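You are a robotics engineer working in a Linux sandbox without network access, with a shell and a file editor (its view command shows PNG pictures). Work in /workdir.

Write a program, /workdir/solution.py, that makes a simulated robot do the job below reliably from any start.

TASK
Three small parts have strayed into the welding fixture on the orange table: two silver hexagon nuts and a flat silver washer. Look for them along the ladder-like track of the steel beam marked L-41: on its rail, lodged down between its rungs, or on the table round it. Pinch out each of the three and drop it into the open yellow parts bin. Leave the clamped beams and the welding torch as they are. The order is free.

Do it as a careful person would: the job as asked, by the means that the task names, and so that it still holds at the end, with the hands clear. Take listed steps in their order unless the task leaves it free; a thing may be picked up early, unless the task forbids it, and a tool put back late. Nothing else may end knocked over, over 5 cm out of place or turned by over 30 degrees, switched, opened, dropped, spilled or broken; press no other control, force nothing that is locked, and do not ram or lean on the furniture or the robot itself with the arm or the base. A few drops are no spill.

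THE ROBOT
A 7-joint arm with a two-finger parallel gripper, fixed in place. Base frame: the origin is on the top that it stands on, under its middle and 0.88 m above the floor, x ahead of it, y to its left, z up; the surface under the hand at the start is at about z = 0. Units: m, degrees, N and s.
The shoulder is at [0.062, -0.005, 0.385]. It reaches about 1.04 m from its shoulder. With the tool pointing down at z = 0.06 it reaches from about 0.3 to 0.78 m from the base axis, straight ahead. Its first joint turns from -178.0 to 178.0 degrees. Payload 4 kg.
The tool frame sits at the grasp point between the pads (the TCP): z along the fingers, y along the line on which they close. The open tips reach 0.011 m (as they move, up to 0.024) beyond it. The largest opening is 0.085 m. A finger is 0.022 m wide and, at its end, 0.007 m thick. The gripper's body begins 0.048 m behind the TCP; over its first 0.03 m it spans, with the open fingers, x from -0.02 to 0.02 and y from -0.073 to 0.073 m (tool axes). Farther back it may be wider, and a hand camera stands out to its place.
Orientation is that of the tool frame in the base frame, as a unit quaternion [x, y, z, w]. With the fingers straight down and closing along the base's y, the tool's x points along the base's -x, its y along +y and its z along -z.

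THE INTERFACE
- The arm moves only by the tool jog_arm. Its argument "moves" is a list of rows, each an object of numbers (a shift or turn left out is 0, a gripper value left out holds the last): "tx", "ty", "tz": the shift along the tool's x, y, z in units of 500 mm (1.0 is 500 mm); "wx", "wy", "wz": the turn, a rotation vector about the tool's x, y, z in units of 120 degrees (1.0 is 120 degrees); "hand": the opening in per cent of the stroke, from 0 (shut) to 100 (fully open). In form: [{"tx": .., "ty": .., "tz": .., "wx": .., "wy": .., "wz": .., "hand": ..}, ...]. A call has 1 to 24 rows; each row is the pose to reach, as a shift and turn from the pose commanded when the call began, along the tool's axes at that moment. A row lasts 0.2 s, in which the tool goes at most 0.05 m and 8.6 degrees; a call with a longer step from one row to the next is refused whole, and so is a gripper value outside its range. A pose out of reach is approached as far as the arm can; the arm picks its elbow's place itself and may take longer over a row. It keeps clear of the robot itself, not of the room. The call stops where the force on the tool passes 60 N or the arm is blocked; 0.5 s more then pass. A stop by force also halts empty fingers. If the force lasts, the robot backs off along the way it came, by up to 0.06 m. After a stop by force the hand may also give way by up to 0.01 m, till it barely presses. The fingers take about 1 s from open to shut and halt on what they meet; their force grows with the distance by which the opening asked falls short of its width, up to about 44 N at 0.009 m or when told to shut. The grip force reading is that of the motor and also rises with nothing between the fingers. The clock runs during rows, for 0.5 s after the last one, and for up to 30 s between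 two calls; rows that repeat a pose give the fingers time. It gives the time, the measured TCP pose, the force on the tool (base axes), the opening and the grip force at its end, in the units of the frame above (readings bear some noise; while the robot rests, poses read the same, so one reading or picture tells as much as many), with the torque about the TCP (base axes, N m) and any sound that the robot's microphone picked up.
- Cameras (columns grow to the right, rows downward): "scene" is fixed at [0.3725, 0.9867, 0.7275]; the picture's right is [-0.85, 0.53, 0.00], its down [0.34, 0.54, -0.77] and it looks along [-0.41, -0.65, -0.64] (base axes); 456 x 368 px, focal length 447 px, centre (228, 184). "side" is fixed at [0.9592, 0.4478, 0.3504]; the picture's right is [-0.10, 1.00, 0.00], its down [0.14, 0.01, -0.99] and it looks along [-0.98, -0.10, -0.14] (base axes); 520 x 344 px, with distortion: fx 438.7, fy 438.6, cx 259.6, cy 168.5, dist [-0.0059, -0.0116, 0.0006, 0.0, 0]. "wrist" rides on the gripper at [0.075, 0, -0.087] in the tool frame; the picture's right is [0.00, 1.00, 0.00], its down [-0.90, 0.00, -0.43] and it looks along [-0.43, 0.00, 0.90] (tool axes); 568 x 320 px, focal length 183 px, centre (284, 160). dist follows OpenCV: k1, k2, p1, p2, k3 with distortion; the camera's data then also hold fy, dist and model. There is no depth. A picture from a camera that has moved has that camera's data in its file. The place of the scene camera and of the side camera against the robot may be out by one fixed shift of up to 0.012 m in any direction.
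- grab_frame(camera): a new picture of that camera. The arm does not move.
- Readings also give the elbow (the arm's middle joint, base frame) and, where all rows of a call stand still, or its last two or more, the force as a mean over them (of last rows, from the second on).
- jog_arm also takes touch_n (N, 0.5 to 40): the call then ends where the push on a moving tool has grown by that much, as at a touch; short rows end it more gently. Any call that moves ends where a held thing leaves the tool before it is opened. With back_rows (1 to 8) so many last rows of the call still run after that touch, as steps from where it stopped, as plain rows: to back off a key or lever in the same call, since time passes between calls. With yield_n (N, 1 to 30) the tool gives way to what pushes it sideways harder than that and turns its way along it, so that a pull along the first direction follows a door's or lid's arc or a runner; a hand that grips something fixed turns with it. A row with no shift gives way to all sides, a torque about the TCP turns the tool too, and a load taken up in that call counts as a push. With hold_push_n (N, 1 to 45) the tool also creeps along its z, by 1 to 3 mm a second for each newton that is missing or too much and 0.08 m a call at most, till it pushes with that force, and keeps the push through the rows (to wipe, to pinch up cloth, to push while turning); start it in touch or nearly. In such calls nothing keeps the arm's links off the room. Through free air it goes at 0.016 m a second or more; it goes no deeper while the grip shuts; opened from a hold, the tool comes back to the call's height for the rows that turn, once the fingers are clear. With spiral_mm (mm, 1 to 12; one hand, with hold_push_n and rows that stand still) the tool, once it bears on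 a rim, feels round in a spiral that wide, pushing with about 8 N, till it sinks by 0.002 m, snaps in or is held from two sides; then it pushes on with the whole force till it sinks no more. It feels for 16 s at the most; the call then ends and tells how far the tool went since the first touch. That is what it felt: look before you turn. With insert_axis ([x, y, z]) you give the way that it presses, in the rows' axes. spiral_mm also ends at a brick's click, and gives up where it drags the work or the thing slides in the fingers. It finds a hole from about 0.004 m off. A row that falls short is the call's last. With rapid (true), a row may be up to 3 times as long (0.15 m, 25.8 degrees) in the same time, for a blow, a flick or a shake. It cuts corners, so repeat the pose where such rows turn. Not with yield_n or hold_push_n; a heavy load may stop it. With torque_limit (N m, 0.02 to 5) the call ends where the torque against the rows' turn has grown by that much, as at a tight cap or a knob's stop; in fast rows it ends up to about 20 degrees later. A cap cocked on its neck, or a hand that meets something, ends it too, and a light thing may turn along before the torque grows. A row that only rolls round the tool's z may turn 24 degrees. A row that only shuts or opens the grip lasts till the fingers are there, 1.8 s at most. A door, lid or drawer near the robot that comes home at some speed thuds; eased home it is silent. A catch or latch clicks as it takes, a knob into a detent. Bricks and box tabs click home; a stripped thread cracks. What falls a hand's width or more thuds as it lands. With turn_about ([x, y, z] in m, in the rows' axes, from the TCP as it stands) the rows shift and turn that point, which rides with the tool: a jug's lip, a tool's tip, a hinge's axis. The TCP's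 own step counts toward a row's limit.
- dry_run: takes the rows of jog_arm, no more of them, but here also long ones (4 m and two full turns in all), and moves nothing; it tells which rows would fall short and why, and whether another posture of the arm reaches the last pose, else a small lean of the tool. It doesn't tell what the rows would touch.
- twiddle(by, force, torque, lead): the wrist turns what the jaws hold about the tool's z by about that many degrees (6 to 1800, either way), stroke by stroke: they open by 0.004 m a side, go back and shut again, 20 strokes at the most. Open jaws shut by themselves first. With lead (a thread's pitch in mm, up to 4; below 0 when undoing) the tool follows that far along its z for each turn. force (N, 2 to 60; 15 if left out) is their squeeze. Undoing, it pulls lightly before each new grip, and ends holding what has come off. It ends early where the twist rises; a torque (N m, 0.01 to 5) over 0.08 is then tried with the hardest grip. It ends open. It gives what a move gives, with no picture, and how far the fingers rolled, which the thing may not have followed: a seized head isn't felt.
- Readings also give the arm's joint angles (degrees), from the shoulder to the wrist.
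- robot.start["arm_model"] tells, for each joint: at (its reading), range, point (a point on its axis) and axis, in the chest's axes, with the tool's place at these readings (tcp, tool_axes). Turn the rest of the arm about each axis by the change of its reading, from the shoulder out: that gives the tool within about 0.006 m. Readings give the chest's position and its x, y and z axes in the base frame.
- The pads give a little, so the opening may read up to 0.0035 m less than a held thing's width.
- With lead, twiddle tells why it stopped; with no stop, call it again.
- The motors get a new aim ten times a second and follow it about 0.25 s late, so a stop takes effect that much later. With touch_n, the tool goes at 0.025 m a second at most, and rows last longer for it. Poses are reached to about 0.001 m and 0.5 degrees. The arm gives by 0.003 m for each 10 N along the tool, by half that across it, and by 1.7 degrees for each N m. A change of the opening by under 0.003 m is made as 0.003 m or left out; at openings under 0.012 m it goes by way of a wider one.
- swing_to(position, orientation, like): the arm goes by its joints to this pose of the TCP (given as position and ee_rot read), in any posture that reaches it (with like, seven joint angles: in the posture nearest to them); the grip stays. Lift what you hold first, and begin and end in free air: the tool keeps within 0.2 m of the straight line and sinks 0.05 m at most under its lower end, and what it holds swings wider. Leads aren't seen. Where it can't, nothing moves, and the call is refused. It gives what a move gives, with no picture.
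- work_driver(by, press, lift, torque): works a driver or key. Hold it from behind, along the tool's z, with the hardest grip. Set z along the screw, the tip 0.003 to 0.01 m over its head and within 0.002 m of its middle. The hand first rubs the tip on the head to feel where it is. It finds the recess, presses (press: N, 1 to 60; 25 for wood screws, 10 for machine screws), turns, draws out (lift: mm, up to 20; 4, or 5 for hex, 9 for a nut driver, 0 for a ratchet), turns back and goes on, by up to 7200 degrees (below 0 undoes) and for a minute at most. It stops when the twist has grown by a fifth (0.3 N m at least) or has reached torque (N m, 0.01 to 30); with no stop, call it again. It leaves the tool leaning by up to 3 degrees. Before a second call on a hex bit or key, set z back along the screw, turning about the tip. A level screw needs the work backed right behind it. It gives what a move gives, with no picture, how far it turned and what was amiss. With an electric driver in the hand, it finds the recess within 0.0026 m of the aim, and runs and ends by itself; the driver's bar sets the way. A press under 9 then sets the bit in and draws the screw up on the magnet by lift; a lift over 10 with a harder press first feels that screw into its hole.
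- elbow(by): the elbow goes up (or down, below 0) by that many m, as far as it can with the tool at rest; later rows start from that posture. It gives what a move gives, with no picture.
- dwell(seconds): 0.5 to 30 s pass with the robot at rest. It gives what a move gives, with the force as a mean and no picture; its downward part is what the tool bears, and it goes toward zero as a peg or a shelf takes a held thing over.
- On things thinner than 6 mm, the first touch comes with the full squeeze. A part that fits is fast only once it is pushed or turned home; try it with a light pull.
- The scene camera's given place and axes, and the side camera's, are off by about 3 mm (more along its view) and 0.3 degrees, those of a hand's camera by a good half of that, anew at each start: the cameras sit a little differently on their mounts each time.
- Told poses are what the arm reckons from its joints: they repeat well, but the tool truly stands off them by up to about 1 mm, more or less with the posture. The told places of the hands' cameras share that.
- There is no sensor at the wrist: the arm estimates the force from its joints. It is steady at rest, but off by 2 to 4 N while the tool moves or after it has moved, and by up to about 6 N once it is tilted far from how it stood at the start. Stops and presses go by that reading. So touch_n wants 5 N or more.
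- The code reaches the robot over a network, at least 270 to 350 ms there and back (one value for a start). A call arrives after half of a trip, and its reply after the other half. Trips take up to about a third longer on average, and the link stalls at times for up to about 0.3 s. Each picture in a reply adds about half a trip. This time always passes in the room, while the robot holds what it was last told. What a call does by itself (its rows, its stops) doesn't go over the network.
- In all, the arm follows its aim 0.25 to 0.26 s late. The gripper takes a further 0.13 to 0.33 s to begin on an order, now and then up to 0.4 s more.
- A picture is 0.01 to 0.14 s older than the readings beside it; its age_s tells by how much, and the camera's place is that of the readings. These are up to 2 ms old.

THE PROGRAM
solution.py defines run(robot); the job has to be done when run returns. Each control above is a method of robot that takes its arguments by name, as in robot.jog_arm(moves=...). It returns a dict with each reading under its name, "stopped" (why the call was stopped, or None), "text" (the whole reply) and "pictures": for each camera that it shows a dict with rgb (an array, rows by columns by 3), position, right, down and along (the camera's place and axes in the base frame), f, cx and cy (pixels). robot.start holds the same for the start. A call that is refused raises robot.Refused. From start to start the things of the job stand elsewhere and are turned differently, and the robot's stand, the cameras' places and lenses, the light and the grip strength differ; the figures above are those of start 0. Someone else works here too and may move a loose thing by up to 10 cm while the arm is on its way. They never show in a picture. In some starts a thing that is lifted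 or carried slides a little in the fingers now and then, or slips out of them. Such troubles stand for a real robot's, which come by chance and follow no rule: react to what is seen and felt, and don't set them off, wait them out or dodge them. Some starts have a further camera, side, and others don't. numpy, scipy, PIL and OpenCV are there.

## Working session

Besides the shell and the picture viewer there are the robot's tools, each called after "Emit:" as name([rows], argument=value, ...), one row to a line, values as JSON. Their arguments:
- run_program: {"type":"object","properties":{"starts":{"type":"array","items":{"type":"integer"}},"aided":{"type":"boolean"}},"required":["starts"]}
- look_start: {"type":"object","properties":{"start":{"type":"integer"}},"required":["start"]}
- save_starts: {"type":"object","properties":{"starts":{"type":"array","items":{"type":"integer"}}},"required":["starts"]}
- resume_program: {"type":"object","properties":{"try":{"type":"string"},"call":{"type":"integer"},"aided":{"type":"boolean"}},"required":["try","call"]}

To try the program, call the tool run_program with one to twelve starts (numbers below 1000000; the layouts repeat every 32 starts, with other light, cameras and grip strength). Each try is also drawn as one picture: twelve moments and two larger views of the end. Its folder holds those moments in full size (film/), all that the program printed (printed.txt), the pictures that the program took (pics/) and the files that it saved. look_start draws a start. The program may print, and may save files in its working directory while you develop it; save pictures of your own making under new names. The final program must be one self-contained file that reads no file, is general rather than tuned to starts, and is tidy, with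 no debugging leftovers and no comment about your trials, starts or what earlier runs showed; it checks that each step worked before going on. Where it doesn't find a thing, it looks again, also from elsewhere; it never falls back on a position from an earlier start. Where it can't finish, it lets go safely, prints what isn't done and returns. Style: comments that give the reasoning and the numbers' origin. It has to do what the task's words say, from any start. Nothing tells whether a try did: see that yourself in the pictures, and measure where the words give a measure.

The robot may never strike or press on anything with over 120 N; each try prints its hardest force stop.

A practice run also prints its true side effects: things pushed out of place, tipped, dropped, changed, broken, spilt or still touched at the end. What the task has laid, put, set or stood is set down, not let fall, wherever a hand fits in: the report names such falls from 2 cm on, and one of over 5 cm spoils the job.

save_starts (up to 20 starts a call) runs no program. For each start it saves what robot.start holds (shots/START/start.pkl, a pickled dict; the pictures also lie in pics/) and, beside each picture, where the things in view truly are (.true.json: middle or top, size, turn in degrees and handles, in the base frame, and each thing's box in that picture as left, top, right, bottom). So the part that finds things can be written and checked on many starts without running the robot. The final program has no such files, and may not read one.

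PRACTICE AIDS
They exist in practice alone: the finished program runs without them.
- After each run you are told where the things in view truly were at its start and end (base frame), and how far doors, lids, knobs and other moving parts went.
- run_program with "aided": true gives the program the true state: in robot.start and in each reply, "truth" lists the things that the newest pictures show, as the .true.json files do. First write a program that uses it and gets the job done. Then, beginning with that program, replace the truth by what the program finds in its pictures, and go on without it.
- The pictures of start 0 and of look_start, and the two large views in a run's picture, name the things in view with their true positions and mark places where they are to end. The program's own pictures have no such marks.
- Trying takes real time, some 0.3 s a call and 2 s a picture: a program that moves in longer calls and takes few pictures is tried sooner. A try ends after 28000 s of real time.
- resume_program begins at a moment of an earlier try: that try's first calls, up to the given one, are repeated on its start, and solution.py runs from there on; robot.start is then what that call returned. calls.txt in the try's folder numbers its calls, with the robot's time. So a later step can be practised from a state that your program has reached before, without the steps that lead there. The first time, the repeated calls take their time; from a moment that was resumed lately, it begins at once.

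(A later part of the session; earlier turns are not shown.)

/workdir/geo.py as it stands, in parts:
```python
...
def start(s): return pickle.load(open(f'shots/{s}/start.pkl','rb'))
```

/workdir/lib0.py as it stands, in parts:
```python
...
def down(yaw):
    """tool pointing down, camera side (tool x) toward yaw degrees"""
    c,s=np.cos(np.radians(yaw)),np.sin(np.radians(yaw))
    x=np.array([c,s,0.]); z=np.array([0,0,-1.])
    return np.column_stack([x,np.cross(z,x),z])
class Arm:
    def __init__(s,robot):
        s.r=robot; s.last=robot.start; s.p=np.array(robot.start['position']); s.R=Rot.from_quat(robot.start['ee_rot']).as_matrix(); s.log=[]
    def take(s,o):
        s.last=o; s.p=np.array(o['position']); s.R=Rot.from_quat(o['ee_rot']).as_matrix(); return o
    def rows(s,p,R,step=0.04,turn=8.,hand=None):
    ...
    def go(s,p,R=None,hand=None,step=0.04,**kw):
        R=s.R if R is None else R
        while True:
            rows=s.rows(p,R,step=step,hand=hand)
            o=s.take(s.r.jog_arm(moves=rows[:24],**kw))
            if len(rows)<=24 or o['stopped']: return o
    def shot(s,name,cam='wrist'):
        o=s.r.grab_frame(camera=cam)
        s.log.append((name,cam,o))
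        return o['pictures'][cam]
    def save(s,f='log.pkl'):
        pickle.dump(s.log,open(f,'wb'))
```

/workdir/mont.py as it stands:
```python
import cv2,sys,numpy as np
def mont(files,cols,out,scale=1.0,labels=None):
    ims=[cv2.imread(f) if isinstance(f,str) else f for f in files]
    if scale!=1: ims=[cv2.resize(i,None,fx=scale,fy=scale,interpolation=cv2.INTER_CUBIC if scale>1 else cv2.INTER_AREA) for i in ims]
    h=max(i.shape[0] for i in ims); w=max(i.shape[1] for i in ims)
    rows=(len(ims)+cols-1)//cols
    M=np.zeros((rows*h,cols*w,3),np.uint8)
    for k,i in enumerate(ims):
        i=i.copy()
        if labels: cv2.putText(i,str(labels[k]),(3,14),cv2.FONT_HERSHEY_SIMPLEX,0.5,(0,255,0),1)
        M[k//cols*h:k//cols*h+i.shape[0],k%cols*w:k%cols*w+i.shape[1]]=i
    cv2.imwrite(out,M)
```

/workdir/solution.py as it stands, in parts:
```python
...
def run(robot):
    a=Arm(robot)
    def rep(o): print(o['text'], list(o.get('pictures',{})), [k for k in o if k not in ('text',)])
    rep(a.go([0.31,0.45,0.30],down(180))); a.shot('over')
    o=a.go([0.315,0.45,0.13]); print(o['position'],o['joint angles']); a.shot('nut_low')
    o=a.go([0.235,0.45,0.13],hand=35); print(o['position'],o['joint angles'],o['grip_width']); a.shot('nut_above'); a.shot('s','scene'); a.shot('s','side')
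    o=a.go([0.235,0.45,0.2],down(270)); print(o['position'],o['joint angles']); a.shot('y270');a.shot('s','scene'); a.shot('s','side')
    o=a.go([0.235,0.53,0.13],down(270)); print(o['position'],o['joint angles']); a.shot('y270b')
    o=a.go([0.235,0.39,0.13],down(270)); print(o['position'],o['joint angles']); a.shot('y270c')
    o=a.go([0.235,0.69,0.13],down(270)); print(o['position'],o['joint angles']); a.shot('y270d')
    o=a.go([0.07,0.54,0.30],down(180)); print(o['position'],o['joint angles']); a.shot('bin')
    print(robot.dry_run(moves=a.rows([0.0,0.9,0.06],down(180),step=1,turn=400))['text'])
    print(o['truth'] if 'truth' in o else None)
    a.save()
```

View /workdir/my/a.png

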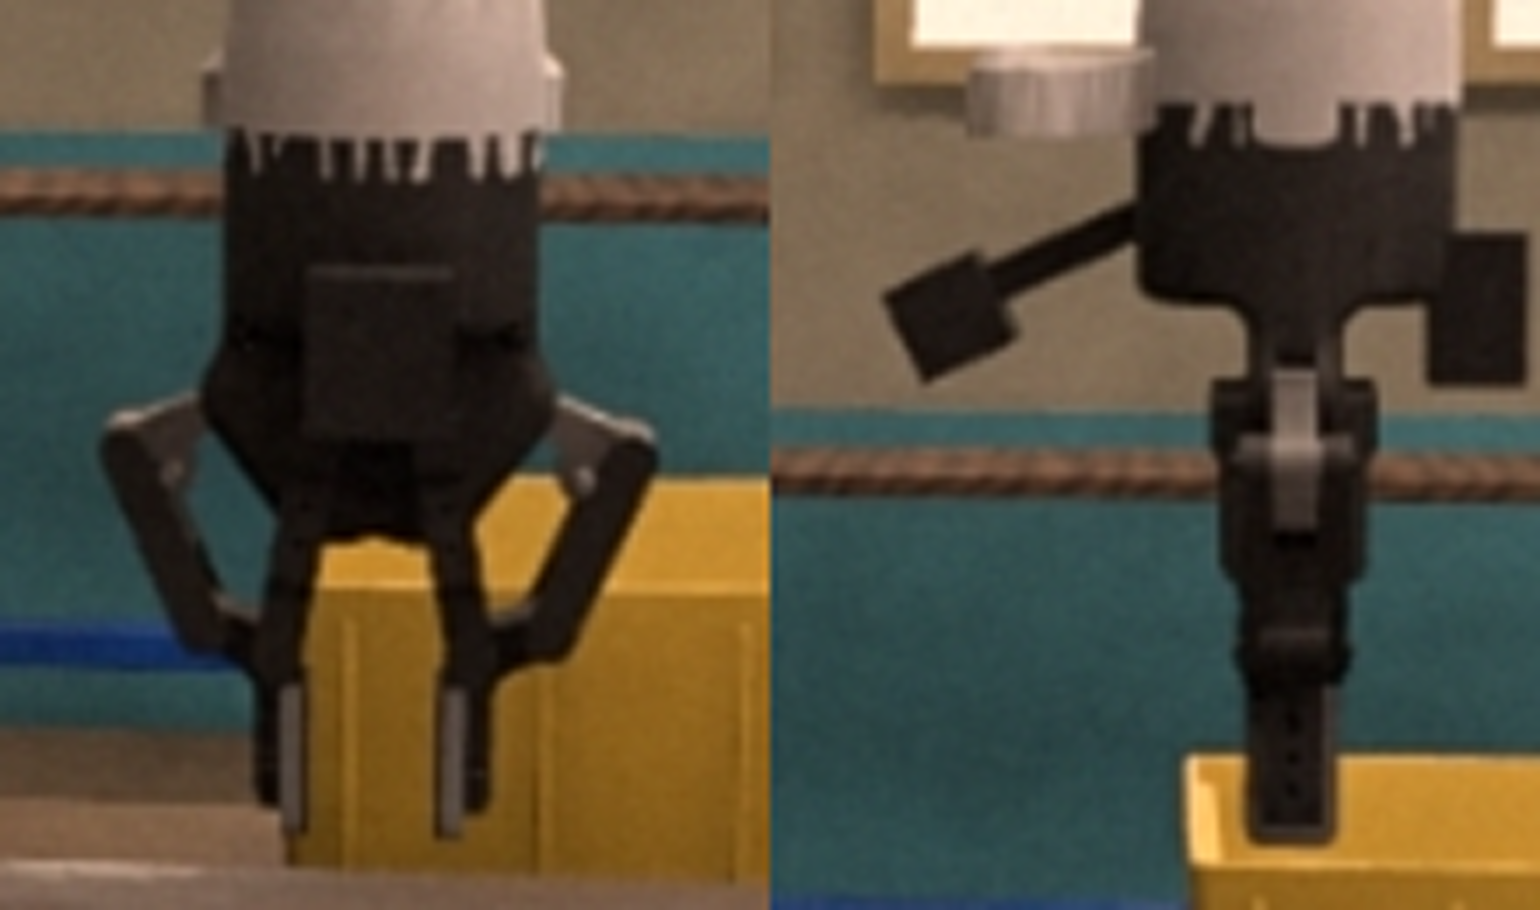

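```bash
cd /workdir; cat lib0.py > solution.py; cat >> solution.py <<'E'
def reach(w): return 0.011+np.sqrt(0.0575**2-(0.037-(0.085-w)/2)**2)-0.044
def wrap(a): return (a+180)%360-180
def run(robot):
    a=Arm(robot)
    def rep(t,o): print(t,o['time'],o['position'],o['force'],o['grip_width'],o['grasp_force'],[round(j) for j in o['joint angles']],o['stopped'],o.get('sound',''))
    def truth(): return a.log[-1][2]['truth']
    T=robot.start['truth']
    parts=[t for t in T if t['name'] in('nut','washer')]
    binn=[t for t in T if t['name']=='parts bin'][0]
    A=abs(parts[0]['yaw']+90)<10
    along=np.array([0,1,0.]) if A else np.array([1,0,0.]); across=np.array([1,0,0.]) if A else np.array([0,-1,0.])
    y0=0 if A else -90
    def goto(p,yaw,hand=None):
        # unwrap the yaw about the azimuth
        az0=np.degrees(np.arctan2(a.p[1],a.p[0]-.06)); az1=np.degrees(np.arctan2(p[1],p[0]-.06))
        c=az0+wrap(np.degrees(np.arctan2(a.R[1,0],a.R[0,0]))-az0); t=az1+wrap(yaw-az1)
        if abs(t-c)>150:
            a.go((a.p+np.array(p))/2,down((c+t)/2),hand=hand)
        return a.go(p,down(yaw),hand=hand)
    def look(p,h,yaw,name):
        R=down(yaw); q=np.array([p[0],p[1],h])-0.075*R[:,0]
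        o=goto(q,yaw); rep(name,o); a.shot(name)
    def near(name,p):
        c=[t for t in truth() if t['name']==name and np.linalg.norm(np.array(t['centre'])-p)<0.13]
        if not c: print('  not in truth'); return np.array(p)
        t=min(c,key=lambda t:np.linalg.norm(np.array(t['centre'])-p))
        if np.linalg.norm(np.array(t['centre'])-p)>0.002: print('  MOVED',name,p,t['centre'],t['yaw'],t['tilt'])
        return np.array(t['centre'])
    look(along*0.35+across*0.24,0.33,y0,'survey1')
    look(along*0.6+across*0.24,0.25,y0,'survey2')
    B=np.array(binn['centre'])
    try:
      for t in sorted(parts,key=lambda t:-t['centre'][2]):
        p=np.array(t['centre']); nm=t['name']
        look(p,0.16,y0+180,nm+'_a'); p=near(nm,p)
        look(p,0.16,y0,nm+'_b'); p=near(nm,p)
        floor=0.07 if p[2]>0.05 else 0.
        w=0.034 if nm=='washer' else 0.028
        yaw=y0+(30 if nm=='nut' and floor else 0)
        off=-along*0.002 if not floor else 0
        o=goto(np.array([p[0],p[1],0.125])+off,yaw,hand=w/0.085*100); a.shot(nm+'_pre'); p=near(nm,p)
        o=a.go(np.array([p[0],p[1],floor+reach(w)+0.008])+off,down(yaw),touch_n=8); rep('low',o)
        o=a.go(a.p-[0,0,0.016],step=0.001,touch_n=5); rep('touch',o); print('   tip z',a.p[2]-reach(o['grip_width']))
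        o=a.take(robot.dwell(seconds=0.5)); rep('dwell',o)
        o=a.go(a.p+[0,0,0.0008]); rep('back',o)
        o=a.take(robot.jog_arm(moves=[{'hand':0}])); rep('shut',o); a.shot(nm+'_shut')
        o=a.go([a.p[0],a.p[1],0.18],step=0.02); rep('lift',o); a.shot(nm+'_lift')
        q=B.copy(); q[2]=0.2
        r=np.hypot(q[0]-.06,q[1]); 
        if r>0.71: q[:2]=[.06,0]+(q[:2]-[.06,0])*0.71/r
        o=goto(q,yaw); rep('overbin',o); a.shot(nm+'_bin'); B=near('parts bin',B)
        print('  ',[(t['name'],t['centre'],t['tilt']) for t in truth() if t['name'] in('nut','washer')])
        o=a.go([q[0],q[1],0.13],touch_n=8); rep('down',o)
        o=a.take(robot.jog_arm(moves=[{'hand':45}])); rep('open',o); print([l for l in o['text'].split('\n') if 'sound' in l or 'hear' in l])
        o=a.go(q+[0,0,0.03]); a.shot(nm+'_after')
    finally:
        a.save()
E
```

```text
(no output)
```

Emit:
run_program(starts=[0,1,10], aided=true)

```text
start 0: the program ran to its end; ended at 130 s after 70 calls; force stops 0; side effects: none; picture: runs/004_start0/film.png
truly, at the start (base frame, m): nut middle [0.235, 0.45, 0.004], turned -90.0 degrees; parts bin middle [-0.009, 0.538, 0.063], turned -178.0 degrees; nut middle [0.202, 0.615, 0.074], turned -90.0 degrees; washer middle [0.192, 0.315, 0.071], turned -90.0 degrees; side pusher pad middle [0.307, 0.215, 0.05], slid to 0.001 (shut -0.022, open 0.003)
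truly, at the end (base frame, m): nut middle [0.026, 0.542, 0.012], turned -85.0 degrees; parts bin middle [-0.009, 0.538, 0.063], turned -178.0 degrees; nut middle [-0.015, 0.538, 0.012], turned -85.0 degrees; washer middle [0.001, 0.48, 0.005], turned 95.0 degrees; steel beam workpiece middle [0.222, 0.465, 0.045], turned -90.0 degrees
truly, parts that move: side pusher pad slides from -22 (shut) to 3 (open) mm: 1 at the start, 1 to 1 on the way, 1 at the end; welding torch trigger slides from 0 (shut) to 4 (open) mm: -0 at the start, -0 to -0 on the way, -0 at the end; side pusher valve lever turns from -50 (shut) to 50 (open) degrees: 50 at the start, 50 to 50 on the way, 50 at the end
3, -65] stopped in row 12: the force on the tool changed by as much as was asked; the commanded pose now lies on the row's line, as far along as the tool got 
   tip z 0.06989256265820651
dwell 69.7 [0.1915, 0.3138, 0.0932] [-0.1, 0.4, 1.7] 0.0343 0.1 [68, 40, 1, 127, -2, 13, -65] None 
back 70.8 [0.1915, 0.314, 0.0942] [-0.5, 0.6, 1.5] 0.0343 0.1 [68, 40, 1, 127, -2, 14, -65] None 
shut 72.4 [0.1915, 0.314, 0.0943] [-0.5, 0.5, 2.1] 0.0241 44.3 [68, 40, 1, 127, -2, 14, -65] None 
lift 74.8 [0.1915, 0.3142, 0.1799] [-0.8, 1.0, 1.1] 0.0241 43.3 [69, 26, 2, 124, -2, 30, -65] None 
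overbin 78.5 [-0.007, 0.5382, 0.1993] [-1.3, 0.2, 0.8] 0.0241 43.7 [99, 43, 4, 82, -3, 55, -95] None 
   [('nut', [0.235, 0.45, 0.004], 0), ('nut', [-0.015, 0.538, 0.012], 90), ('washer', [-0.007, 0.539, 0.176], 0)]
down 82.0 [-0.0095, 0.5387, 0.1404] [-0.9, -0.6, 0.7] 0.0 32.1 [99, 48, 3, 85, -3, 47, -94] stopped in row 2: the held thing left the tool; the commanded pose is now the measured one 
open 84.5 [-0.0105, 0.5386, 0.1408] [-1.3, -0.7, 1.0] 0.0381 0.0 [99, 48, 3, 85, -3, 47, -95] None 
[]
nut_a 93.0 [0.3104, 0.4502, 0.1609] [-0.9, -0.1, 2.1] 0.0381 0.0 [37, 52, -42, 90, 41, 54, 88] None 
nut_b 100.0 [0.1597, 0.4492, 0.16] [-0.2, -0.3, 0.4] 0.0381 0.1 [81, 39, 6, 102, -6, 40, -72] None 
low 107.0 [0.2351, 0.4475, 0.0323] [0.2, -0.7, 0.7] 0.028 0.0 [71, 55, 4, 100, -7, 25, -62] None 
touch 110.4 [0.2351, 0.4475, 0.0237] [0.0, 0.2, 1.0] 0.028 0.5 [71, 56, 4, 99, -7, 25, -62] stopped in row 13: the force on the tool changed by as much as was asked; the commanded pose now lies on the row's line, as far along as the tool got 
   tip z -0.00016826883245173174
dwell 111.8 [0.2351, 0.4474, 0.0237] [0.1, 0.3, 0.8] 0.028 0.0 [71, 56, 4, 99, -7, 25, -62] None 
back 112.9 [0.2349, 0.4475, 0.0246] [-0.2, -0.3, 0.2] 0.028 0.1 [71, 56, 4, 99, -7, 25, -62] None 
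shut 114.6 [0.235, 0.4476, 0.0247] [-0.4, 0.0, 0.1] 0.0189 43.8 [71, 56, 4, 99, -7, 25, -63] None 
lift 117.6 [0.2352, 0.4477, 0.1796] [0.0, 0.6, 0.1] 0.0189 43.9 [73, 38, 6, 98, -6, 44, -64] None 
overbin 121.1 [-0.0083, 0.5378, 0.2004] [-0.5, -0.1, -0.7] 0.0189 43.9 [101, 43, 7, 83, -6, 54, -92] None 
   [('nut', [-0.008, 0.539, 0.18], 0), ('nut', [-0.015, 0.538, 0.012], 90), ('washer', [0.001, 0.48, 0.005], 180)]
down 126.0 [-0.0096, 0.5378, 0.1298] [1.1, -0.7, -0.1] 0.0189 43.9 [101, 49, 6, 86, -7, 45, -92] None 
open 127.6 [-0.0094, 0.5377, 0.1296] [1.1, -0.6, 0.0] 0.0385 0.0 [101, 49, 6, 86, -7, 45, -92] None 
['heard: thud']

start 1: the program ran to its end; ended at 126 s after 71 calls; force stops 0; side effects: none; picture: runs/004_start1/film.png
truly, at the start (base frame, m): nut middle [0.235, 0.4, 0.004], turned -90.0 degrees; parts bin middle [0.001, 0.617, 0.063], turned -85.0 degrees; nut middle [0.202, 0.565, 0.074], turned -90.0 degrees; washer middle [0.192, 0.265, 0.071], turned -90.0 degrees
truly, at the end (base frame, m): nut middle [0.023, 0.595, 0.008], turned -91.0 degrees; parts bin middle [0.023, 0.596, 0.063], turned -84.0 degrees; nut middle [0.002, 0.615, 0.008], turned -99.0 degrees; washer middle [0.192, 0.258, 0.071], turned -91.0 degrees; steel beam workpiece middle [0.222, 0.415, 0.045], turned -90.0 degrees; clamp piston rod middle [0.04, 0.995, 0.088], slid to -0.0001 (shut -0.004, open 0.05); toggle clamp arm middle [0.131, 0.995, 0.133], turned to -0.1 degrees (shut -3.0, open 78.0)
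truly, parts that move: side pusher pad slides from -22 (shut) to 3 (open) mm: 1 at the start, 1 to 1 on the way, 1 at the end; toggle clamp arm turns from -3 (shut) to 78 (open) degrees: -0.1 at the start, -0.1 to -0.1 on the way, -0.1 at the end; clamp piston rod slides from -4 (shut) to 50 (open) mm: -0.1 at the start, -0.1 to -0.1 on the way, -0.1 at the end; welding torch trigger slides from 0 (shut) to 4 (open) mm: -0 at the start, -0 to -0 on the way, -0 at the end
6] 0.0345 0.2 [62, 38, -1, 135, 7, 7, -71] stopped in row 12: the force on the tool changed by as much as was asked; the commanded pose now lies on the row's line, as far along as the tool got 
   tip z 0.07001334527616691
dwell 68.2 [0.1917, 0.2656, 0.0933] [1.1, 0.3, 0.6] 0.0347 0.3 [62, 38, -1, 135, 7, 7, -71] None 
back 69.2 [0.1917, 0.2655, 0.0945] [1.0, 0.5, 0.6] 0.0345 0.0 [62, 38, -1, 135, 7, 7, -71] None 
shut 71.2 [0.1918, 0.2657, 0.0967] [1.4, 1.0, -0.1] 0.0 12.8 [62, 38, -1, 135, 7, 8, -71] stopped in row 1: the held thing left the tool; the commanded pose is now the measured one 
lift 73.5 [0.1922, 0.266, 0.1806] [1.0, 1.0, -1.7] 0.0 19.1 [60, 23, -5, 132, 5, 26, -69] None 
overbin 76.9 [0.0226, 0.5958, 0.199] [0.6, -0.4, -1.0] 0.0 18.9 [92, 50, -2, 68, 2, 62, -95] None 
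   [('nut', [0.235, 0.4, 0.004], 0), ('nut', [0.002, 0.615, 0.008], 0), ('washer', [0.192, 0.258, 0.071], 0)]
down 81.0 [0.0229, 0.5962, 0.1301] [0.1, 0.1, -0.7] 0.0 18.9 [92, 55, -2, 71, 2, 54, -95] None 
open 82.8 [0.0229, 0.5962, 0.1305] [0.5, 0.5, -0.7] 0.038 0.1 [92, 55, -2, 71, 2, 54, -95] None 
[]
nut_a 91.3 [0.3097, 0.3992, 0.1603] [-0.3, -0.1, 0.5] 0.038 0.1 [28, 51, -49, 99, 47, 53, 83] None 
nut_b 98.3 [0.1598, 0.3999, 0.16] [1.7, -0.3, 0.4] 0.038 0.0 [76, 34, 0, 112, 0, 33, -75] None 
low 105.2 [0.2352, 0.3977, 0.0318] [1.7, 0.5, -0.3] 0.0281 0.0 [66, 53, 0, 109, 0, 19, -66] None 
touch 108.5 [0.2354, 0.3982, 0.0242] [0.1, 0.4, -0.1] 0.0281 0.1 [66, 54, 0, 108, 0, 18, -66] stopped in row 12: the force on the tool changed by as much as was asked; the commanded pose now lies on the row's line, as far along as the tool got 
   tip z 0.0003392270541456577
dwell 109.8 [0.2354, 0.3982, 0.0242] [0.2, 0.4, -0.4] 0.0281 0.1 [66, 54, 0, 108, 0, 18, -66] None 
back 110.9 [0.2353, 0.3982, 0.0249] [0.2, 0.6, -1.3] 0.0281 0.0 [66, 54, 0, 108, 0, 18, -66] None 
shut 112.3 [0.2352, 0.398, 0.0248] [0.1, -0.6, -0.1] 0.0189 22.6 [66, 54, 0, 108, 0, 18, -66] None 
lift 115.2 [0.2348, 0.3979, 0.1806] [-0.2, 0.5, -1.1] 0.0189 23.0 [67, 34, 1, 107, 0, 39, -66] None 
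overbin 118.1 [0.0229, 0.5961, 0.1981] [1.3, -0.3, -1.0] 0.0189 23.0 [95, 50, 2, 69, -2, 62, -92] None 
   [('nut', [0.023, 0.595, 0.177], 0), ('nut', [0.002, 0.615, 0.008], 0), ('washer', [0.192, 0.258, 0.071], 0)]
down 122.1 [0.0232, 0.5961, 0.1303] [1.1, 0.4, 0.1] 0.0189 23.1 [94, 55, 2, 71, -2, 54, -92] None 
open 123.5 [0.0231, 0.5962, 0.1303] [1.0, 0.3, 0.2] 0.0389 0.1 [94, 55, 2, 71, -2, 54, -92] None 
['heard: thud']

start 10: the program ran to its end; ended at 132 s after 70 calls; force stops 0; side effects: none; picture: runs/004_start10/film.png
truly, at the start (base frame, m): nut middle [0.35, -0.235, 0.004], turned 180.0 degrees; parts bin middle [0.609, 0.037, 0.063], turned -84.0 degrees; nut middle [0.515, -0.202, 0.074], turned 180.0 degrees; washer middle [0.215, -0.192, 0.071], turned 180.0 degrees
truly, at the end (base frame, m): nut middle [0.61, 0.038, 0.016], turned 121.0 degrees; parts bin middle [0.609, 0.037, 0.063], turned -84.0 degrees; nut middle [0.61, 0.037, 0.008], turned -169.0 degrees; washer middle [0.215, -0.191, 0.071], turned 180.0 degrees; clamp piston rod middle [0.945, -0.04, 0.088], slid to -0.0001 (shut -0.004, open 0.05); steel beam workpiece middle [0.365, -0.222, 0.045], turned 180.0 degrees; toggle clamp arm middle [0.945, -0.131, 0.133], turned to -0.1 degrees (shut -3.0, open 78.0)
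truly, parts that move: side pusher pad slides from -22 (shut) to 3 (open) mm: 1 at the start, 1 to 1 on the way, 1 at the end; toggle clamp arm turns from -3 (shut) to 78 (open) degrees: -0.1 at the start, -0.1 to -0.1 on the way, -0.1 at the end; clamp piston rod slides from -4 (shut) to 50 (open) mm: -0.1 at the start, -0.1 to -0.1 on the way, -0.1 at the end; welding torch trigger slides from 0 (shut) to 4 (open) mm: -0 at the start, -0 to -0 on the way, -0 at the end; side pusher valve lever turns from -50 (shut) to 50 (open) degrees: 50 at the start, 50 to 50 on the way, 50 at the end
manded pose now lies on the row's line, as far along as the tool got 
   tip z 0.06990293080452589
dwell 72.6 [0.2153, -0.1922, 0.0932] [-1.4, -1.5, -0.3] 0.0344 0.1 [-95, 66, -69, 143, 91, 59, -134] None 
back 73.6 [0.2147, -0.1916, 0.094] [-0.6, -2.0, -1.7] 0.0344 0.2 [-95, 66, -69, 143, 91, 59, -134] None 
shut 75.2 [0.2148, -0.1916, 0.0944] [-0.7, -1.5, -1.1] 0.024 42.1 [-95, 66, -69, 143, 91, 58, -134] None 
lift 77.3 [0.2149, -0.192, 0.1653] [-0.2, -2.2, -1.1] 0.0 30.4 [-102, 55, -82, 140, 71, 59, -121] stopped in row 5: the held thing left the tool; the commanded pose is now the measured one 
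overbin 80.9 [0.6084, 0.038, 0.1987] [-1.9, 0.0, -2.1] 0.0 30.6 [-27, 64, -70, 79, 60, 77, -134] None 
   [('nut', [0.35, -0.235, 0.004], 0), ('nut', [0.61, 0.037, 0.008], 0), ('washer', [0.215, -0.191, 0.071], 0)]
down 84.9 [0.6098, 0.0365, 0.1303] [-0.2, -0.3, -0.4] 0.0 30.7 [-26, 69, -65, 82, 64, 70, -136] None 
open 86.7 [0.6099, 0.0365, 0.1307] [-0.3, -0.3, -0.4] 0.038 0.0 [-26, 69, -65, 82, 64, 70, -136] None 
[]
nut_a 96.5 [0.3501, -0.3087, 0.1623] [-1.8, -0.5, -1.5] 0.038 0.1 [-89, 83, -97, 108, 81, 94, 70] None 
nut_b 103.3 [0.3505, -0.1602, 0.1603] [0.1, -2.0, 0.8] 0.038 0.1 [-76, 63, -81, 125, 71, 68, -133] None 
low 110.1 [0.3481, -0.2349, 0.0325] [0.3, -0.3, -1.4] 0.028 0.1 [-80, 78, -66, 120, 91, 63, -127] None 
touch 113.2 [0.3486, -0.2354, 0.0237] [-0.2, -1.5, -0.1] 0.028 0.0 [-80, 79, -65, 119, 92, 63, -128] stopped in row 12: the force on the tool changed by as much as was asked; the commanded pose now lies on the row's line, as far along as the tool got 
   tip z -0.00016826883245173174
dwell 114.7 [0.3486, -0.2354, 0.0237] [0.0, -1.5, -0.3] 0.028 0.1 [-80, 79, -65, 119, 92, 63, -128] None 
back 115.6 [0.3485, -0.2354, 0.0248] [-0.2, -1.2, -0.9] 0.028 0.1 [-80, 79, -65, 119, 92, 63, -128] None 
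shut 117.2 [0.3486, -0.2355, 0.0247] [-0.2, -1.3, -0.8] 0.0188 41.6 [-80, 79, -65, 119, 92, 63, -128] None 
lift 120.2 [0.3489, -0.235, 0.1798] [-1.6, -1.5, -2.3] 0.0188 41.5 [-85, 63, -82, 117, 68, 72, -116] None 
overbin 123.5 [0.609, 0.0369, 0.1991] [-1.4, -1.6, -1.1] 0.0164 42.2 [-28, 66, -73, 79, 63, 80, -136] None 
   [('nut', [0.609, 0.037, 0.18], 0), ('nut', [0.61, 0.037, 0.008], 0), ('washer', [0.215, -0.191, 0.071], 0)]
down 127.5 [0.609, 0.0377, 0.1293] [-0.8, -0.5, -0.5] 0.0164 41.8 [-27, 71, -69, 82, 68, 73, -138] None 
open 129.1 [0.6089, 0.0376, 0.1298] [-0.7, -0.6, -0.5] 0.0384 0.0 [-27, 71, -69, 82, 68, 73, -138] None 
['heard: thud']
```

```bash
cd /workdir; for s in 0 1 10; do grep -A9 washer_b runs/004_start$s/printed.txt | cut -c1-130; done; python3 -c "
from mont import *
import pickle
ims=[];lab=[]
for s in (0,1,10):
  L=pickle.load(open(f'runs/004_start{s}/log.pkl','rb'))
  for n,c,o in L:
    if n in ('washer_pre','washer_shut','washer_lift','washer_bin'):
      ims.append(o['pictures'][c]['rgb'][120:240,204:364,::-1].copy()); lab.append(f'{s} {n}')
mont(ims,4,'my/a.png',2.8,lab)
"
```

```text
washer_b 60.7 [0.1172, 0.3151, 0.1594] [-0.3, 0.7, 0.9] 0.0385 0.1 [82, 28, 3, 129, -3, 23, -76] None 
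low 65.1 [0.1917, 0.3142, 0.1017] [-0.7, 1.0, 0.7] 0.0343 0.1 [68, 38, 1, 127, -2, 15, -65] None 
touch 68.4 [0.1915, 0.3138, 0.0932] [-0.2, 0.4, 1.9] 0.0343 0.0 [68, 40, 1, 127, -2, 13, -65] stopped in row 12: the force on the 
   tip z 0.06989256265820651
dwell 69.7 [0.1915, 0.3138, 0.0932] [-0.1, 0.4, 1.7] 0.0343 0.1 [68, 40, 1, 127, -2, 13, -65] None 
back 70.8 [0.1915, 0.314, 0.0942] [-0.5, 0.6, 1.5] 0.0343 0.1 [68, 40, 1, 127, -2, 14, -65] None 
shut 72.4 [0.1915, 0.314, 0.0943] [-0.5, 0.5, 2.1] 0.0241 44.3 [68, 40, 1, 127, -2, 14, -65] None 
lift 74.8 [0.1915, 0.3142, 0.1799] [-0.8, 1.0, 1.1] 0.0241 43.3 [69, 26, 2, 124, -2, 30, -65] None 
overbin 78.5 [-0.007, 0.5382, 0.1993] [-1.3, 0.2, 0.8] 0.0241 43.7 [99, 43, 4, 82, -3, 55, -95] None 
   [('nut', [0.235, 0.45, 0.004], 0), ('nut', [-0.015, 0.538, 0.012], 90), ('washer', [-0.007, 0.539, 0.176], 0)]
washer_b 59.5 [0.1165, 0.2648, 0.1603] [1.6, 0.5, -1.3] 0.0384 0.1 [75, 24, -3, 138, 4, 18, -82] None 
low 63.6 [0.1916, 0.2654, 0.1021] [1.0, 0.1, -0.5] 0.0345 0.0 [62, 37, -2, 135, 7, 9, -71] None 
touch 66.9 [0.1917, 0.2657, 0.0933] [1.1, 0.1, 0.6] 0.0345 0.2 [62, 38, -1, 135, 7, 7, -71] stopped in row 12: the force on the to
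   tip z 0.07001334527616691
dwell 68.2 [0.1917, 0.2656, 0.0933] [1.1, 0.3, 0.6] 0.0347 0.3 [62, 38, -1, 135, 7, 7, -71] None 
back 69.2 [0.1917, 0.2655, 0.0945] [1.0, 0.5, 0.6] 0.0345 0.0 [62, 38, -1, 135, 7, 7, -71] None 
shut 71.2 [0.1918, 0.2657, 0.0967] [1.4, 1.0, -0.1] 0.0 12.8 [62, 38, -1, 135, 7, 8, -71] stopped in row 1: the held thing left th
lift 73.5 [0.1922, 0.266, 0.1806] [1.0, 1.0, -1.7] 0.0 19.1 [60, 23, -5, 132, 5, 26, -69] None 
overbin 76.9 [0.0226, 0.5958, 0.199] [0.6, -0.4, -1.0] 0.0 18.9 [92, 50, -2, 68, 2, 62, -95] None 
   [('nut', [0.235, 0.4, 0.004], 0), ('nut', [0.002, 0.615, 0.008], 0), ('washer', [0.192, 0.258, 0.071], 0)]
washer_b 63.8 [0.216, -0.1498, 0.1609] [-0.5, -0.9, -0.9] 0.0384 0.2 [-95, 58, -86, 145, 73, 62, -98] None 
low 68.2 [0.215, -0.1916, 0.1018] [-2.1, -1.3, -0.4] 0.0344 0.0 [-95, 65, -70, 143, 89, 59, -133] None 
touch 71.3 [0.2153, -0.1922, 0.0932] [-1.4, -1.6, 0.0] 0.0344 0.2 [-95, 66, -69, 143, 91, 59, -134] stopped in row 12: the force o
   tip z 0.06990293080452589
dwell 72.6 [0.2153, -0.1922, 0.0932] [-1.4, -1.5, -0.3] 0.0344 0.1 [-95, 66, -69, 143, 91, 59, -134] None 
back 73.6 [0.2147, -0.1916, 0.094] [-0.6, -2.0, -1.7] 0.0344 0.2 [-95, 66, -69, 143, 91, 59, -134] None 
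shut 75.2 [0.2148, -0.1916, 0.0944] [-0.7, -1.5, -1.1] 0.024 42.1 [-95, 66, -69, 143, 91, 58, -134] None 
lift 77.3 [0.2149, -0.192, 0.1653] [-0.2, -2.2, -1.1] 0.0 30.4 [-102, 55, -82, 140, 71, 59, -121] stopped in row 5: the held thing
overbin 80.9 [0.6084, 0.038, 0.1987] [-1.9, 0.0, -2.1] 0.0 30.6 [-27, 64, -70, 79, 60, 77, -134] None 
   [('nut', [0.35, -0.235, 0.004], 0), ('nut', [0.61, 0.037, 0.008], 0), ('washer', [0.215, -0.191, 0.071], 0)]
```

View /workdir/my/a.png

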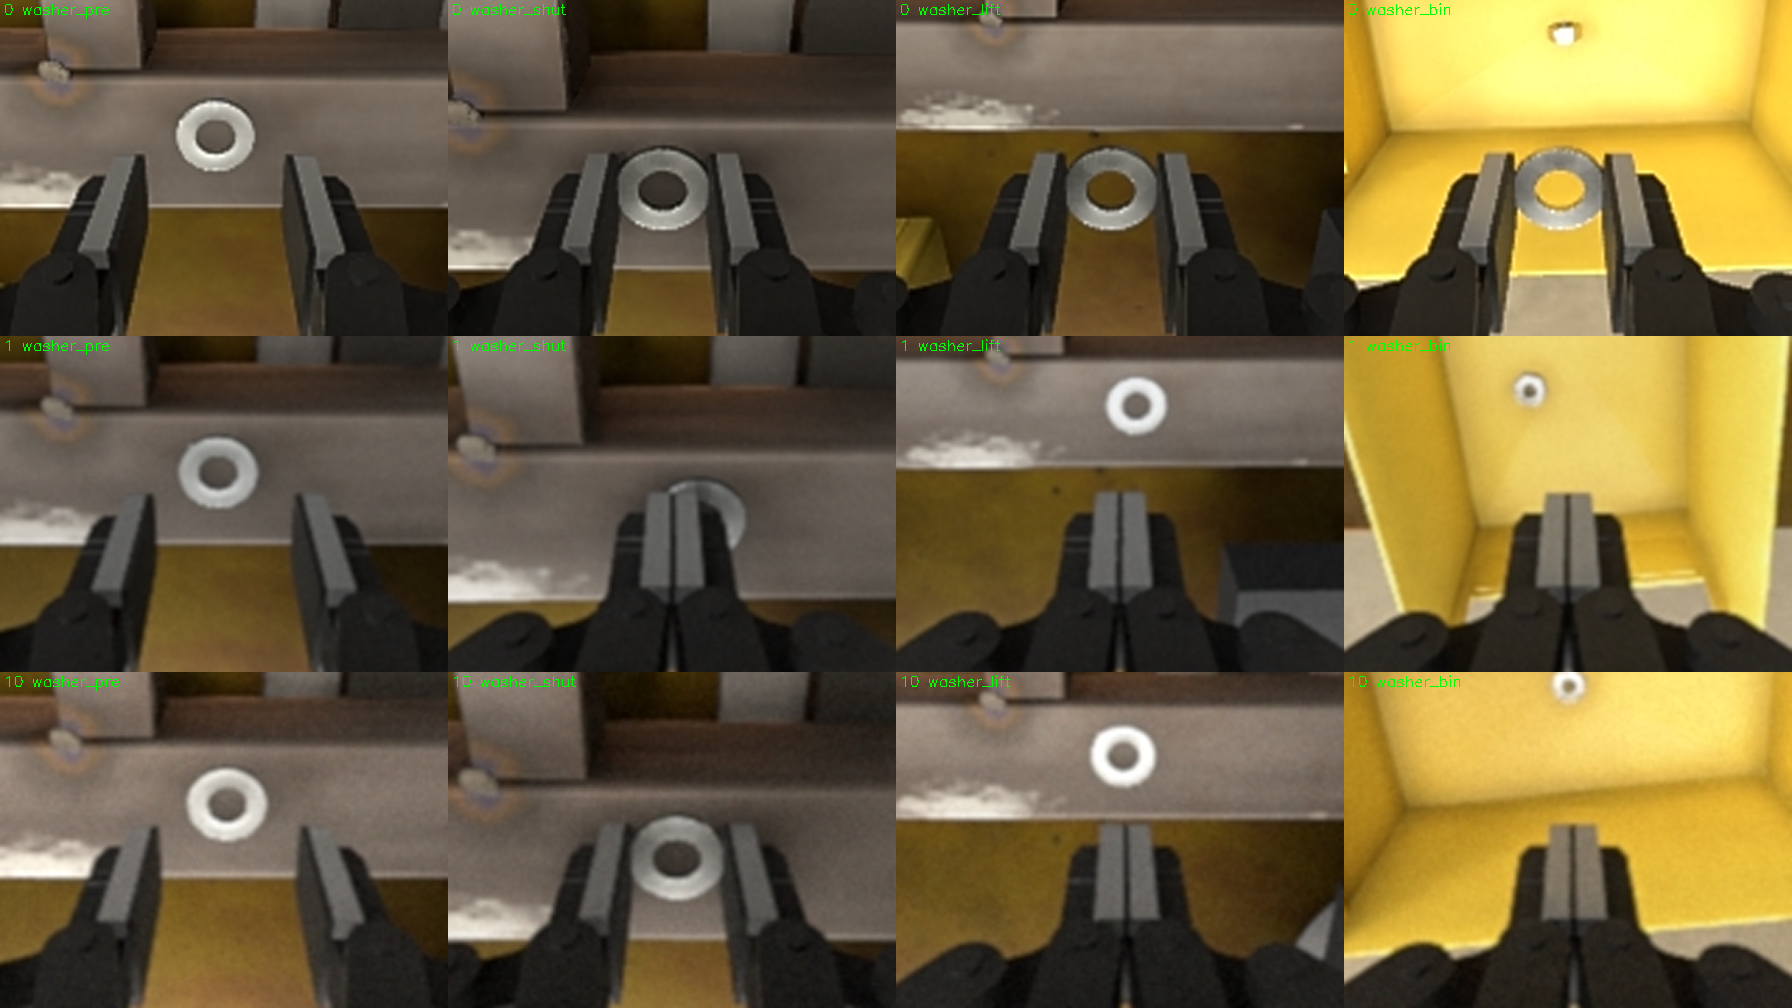

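```bash
cd /workdir; python3 -c "
from geo import *
for s in (1,3,4,10,18,24,29,30,35,2,6): st=start(s); print(s,st['position'],st['joint angles'],st['elbow'])
"
cat lib0.py > solution.py; cat >> solution.py <<'E'
def reach(w): return 0.011+np.sqrt(0.0575**2-(0.037-(0.085-w)/2)**2)-0.044
def run(robot):
    a=Arm(robot)
    f=open('log.txt','w')
    def rep(t,o): print(t,o['time'],o['position'],o['force'],o['grip_width'],o['grasp_force'],(o['stopped'] or '')[:45],file=f,flush=True)
    def washer():
        a.shot('w'); return [t for t in a.log[-1][2]['truth'] if t['name']=='washer'][0]
    t=[t for t in robot.start['truth'] if t['name']=='washer'][0]
    y0=0 if abs(t['yaw']+90)<10 else -90
    p=np.array(t['centre'])
    a.go([0.3,0.3 if y0==0 else -0.2,0.3],down(y0+90)); a.go([p[0],p[1],0.2],down(y0))
    if y0==0:
        for q in ([-0.1,0.5,0.2],[-0.15,0.45,0.2],[-0.3,0.45,0.2]):
            print(q,robot.dry_run(moves=a.rows(q,down(y0),step=0.05))['text'],file=f)
    for name,push,hand in [('A',None,0),('B',6,0),('C',6,21/.85),('D',12,0),('E',None,21/.85)]:
        w=0.032
        a.go([p[0],p[1],0.125],down(y0),hand=w/0.085*100); p=np.array(washer()['centre'])
        o=a.go([p[0],p[1],0.07+reach(w)+0.004],down(y0),touch_n=8)
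        o=a.go(a.p-[0,0,0.010],step=0.001,touch_n=5); rep(name+' touch',o)
        kw={'hold_push_n':push} if push else {}
        o=a.take(robot.jog_arm(moves=[{'hand':hand}]*(6 if push else 1),**kw)); rep('  shut',o)
        o=a.go([a.p[0],a.p[1],0.11],step=0.01); rep('  lift',o); t=washer(); print('   rel',np.round(np.array(t['centre'])-a.p,4),t['tilt'],t['foot_top_z'],file=f)
        for k in range(4):
            o=a.go(a.p+[0,0,0.05]); o=a.go(a.p-[0,0,0.05])
        rep('  after',o); t=washer(); print('   rel',np.round(np.array(t['centre'])-a.p,4),t['tilt'],file=f)
        o=a.go([p[0],p[1],0.097]); a.take(robot.jog_arm(moves=[{'hand':38}]))
        a.go([p[0],p[1],0.125])
    a.save()
E
```

```text
1 [-0.1387, 0.3505, 0.4266] [78.9, 21.5, -58.1, 86.7, 18.4, 81.7, 42.0] [0.097, 0.1449, 0.778]
3 [-0.1293, 0.3531, 0.4072] [79.4, 21.0, -54.3, 89.8, 17.3, 78.1, 44.5] [0.0949, 0.1419, 0.7799]
4 [-0.0603, 0.4558, 0.3649] [96.6, 24.8, -12.2, 83.1, 5.3, 72.7, 70.7] [0.045, 0.174, 0.767]
10 [0.4469, 0.1096, 0.4462] [-30.7, 27.2, -73.5, 83.5, 26.0, 88.3, 138.3] [0.2148, -0.1039, 0.762]
18 [-0.1989, 0.4148, 0.3788] [97.2, 31.9, -42.7, 76.9, 21.4, 79.3, 40.6] [0.0399, 0.218, 0.7441]
24 [0.504, 0.203, 0.4192] [2.9, 29.3, -37.7, 71.2, 17.5, 85.1, 141.5] [0.262, 0.0031, 0.7539]
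29 [-0.1805, 0.4229, 0.3443] [97.1, 31.8, -37.1, 81.8, 19.4, 72.9, 44.2] [0.04, 0.2169, 0.7452]
30 [0.3309, -0.4267, 0.3388] [-47.8, 29.9, 16.4, 79.8, -8.6, 71.6, -115.2] [0.1981, -0.1601, 0.7489]
35 [-0.0828, 0.3678, 0.3962] [84.3, 15.8, -34.8, 93.0, 9.3, 74.0, 59.4] [0.0771, 0.1101, 0.7911]
2 [0.1845, 0.4439, 0.3783] [71.2, 22.3, -4.4, 83.8, 1.7, 74.0, 104.2] [0.1161, 0.1489, 0.774]
6 [0.3554, 0.3038, 0.3776] [40.0, 17.7, -7.6, 90.8, 2.4, 71.6, 132.0] [0.1611, 0.0772, 0.786]
```

Emit:
run_program(starts=[0,1,10], aided=true)

```text
start 0: the program ran to its end; ended at 132 s after 100 calls; force stops 0; side effects: none; picture: runs/005_start0/film.png
truly, at the start (base frame, m): nut middle [0.235, 0.45, 0.004], turned -90.0 degrees; parts bin middle [-0.009, 0.538, 0.063], turned -178.0 degrees; nut middle [0.202, 0.615, 0.074], turned -90.0 degrees; washer middle [0.192, 0.315, 0.071], turned -90.0 degrees; side pusher pad middle [0.307, 0.215, 0.05], slid to 0.001 (shut -0.022, open 0.003)
truly, at the end (base frame, m): nut middle [0.235, 0.45, 0.004], turned -90.0 degrees; parts bin middle [-0.009, 0.538, 0.063], turned -178.0 degrees; nut middle [0.202, 0.615, 0.074], turned -90.0 degrees; washer middle [0.193, 0.265, 0.071], turned 103.0 degrees; side pusher pad middle [0.307, 0.215, 0.05], slid to 0.001 (shut -0.022, open 0.003); steel beam workpiece middle [0.222, 0.465, 0.045], turned -90.0 degrees; welding torch trigger middle [0.38, 0.075, 0.017], slid to -0.0 (shut 0.0, open 0.004); welding torch middle [0.369, 0.037, 0.016], turned -50.0 degrees; welding torch nozzle middle [0.334, -0.103, 0.016], turned -50.0 degrees; side pusher valve lever middle [-0.191, 0.099, -0.032], turned to 50.0 degrees (shut -50.0, open 50.0)
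truly, parts that move: side pusher pad slides from -22 (shut) to 3 (open) mm: 1 at the start, 1 to 1 on the way, 1 at the end; welding torch trigger slides from 0 (shut) to 4 (open) mm: -0 at the start, -0 to -0 on the way, -0 at the end; side pusher valve lever turns from -50 (shut) to 50 (open) degrees: 50 at the start, 50 to 50 on the way, 50 at the end

start 1: the program ran to its end; ended at 125 s after 100 calls; force stops 0; side effects: none; picture: runs/005_start1/film.png
truly, at the start (base frame, m): nut middle [0.235, 0.4, 0.004], turned -90.0 degrees; parts bin middle [0.001, 0.617, 0.063], turned -85.0 degrees; nut middle [0.202, 0.565, 0.074], turned -90.0 degrees; washer middle [0.192, 0.265, 0.071], turned -90.0 degrees
truly, at the end (base frame, m): nut middle [0.235, 0.4, 0.004], turned -90.0 degrees; parts bin middle [0.001, 0.617, 0.063], turned -85.0 degrees; nut middle [0.202, 0.565, 0.074], turned -90.0 degrees; washer middle [0.194, 0.268, 0.071], turned -103.0 degrees; steel beam workpiece middle [0.222, 0.415, 0.045], turned -90.0 degrees; side pusher pad middle [0.307, 0.165, 0.05], slid to 0.001 (shut -0.022, open 0.003); welding torch middle [0.369, -0.013, 0.016], turned -50.0 degrees; steel beam workpiece middle [0.572, 0.415, 0.045], turned -90.0 degrees
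truly, parts that move: side pusher pad slides from -22 (shut) to 3 (open) mm: 1 at the start, 1 to 1 on the way, 1 at the end

start 10: the program ran to its end; ended at 126 s after 97 calls; force stops 0; side effects: none; picture: runs/005_start10/film.png
truly, at the start (base frame, m): nut middle [0.35, -0.235, 0.004], turned 180.0 degrees; parts bin middle [0.609, 0.037, 0.063], turned -84.0 degrees; nut middle [0.515, -0.202, 0.074], turned 180.0 degrees; washer middle [0.215, -0.192, 0.071], turned 180.0 degrees
truly, at the end (base frame, m): nut middle [0.35, -0.235, 0.004], turned 180.0 degrees; parts bin middle [0.609, 0.037, 0.063], turned -84.0 degrees; nut middle [0.515, -0.202, 0.074], turned 180.0 degrees; washer middle [0.182, -0.178, 0.071], turned -60.0 degrees; side pusher pad middle [0.115, -0.307, 0.05], slid to 0.001 (shut -0.022, open 0.003); steel beam workpiece middle [0.365, -0.222, 0.045], turned 180.0 degrees; welding torch middle [-0.063, -0.369, 0.016], turned -140.0 degrees; steel beam workpiece middle [0.365, -0.572, 0.045], turned 180.0 degrees; welding torch nozzle middle [-0.203, -0.334, 0.016], turned -140.0 degrees
truly, parts that move: side pusher pad slides from -22 (shut) to 3 (open) mm: 1 at the start, 1 to 1 on the way, 1 at the end; side pusher valve lever turns from -50 (shut) to 50 (open) degrees: 50 at the start, 50 to 50 on the way, 50 at the end
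```

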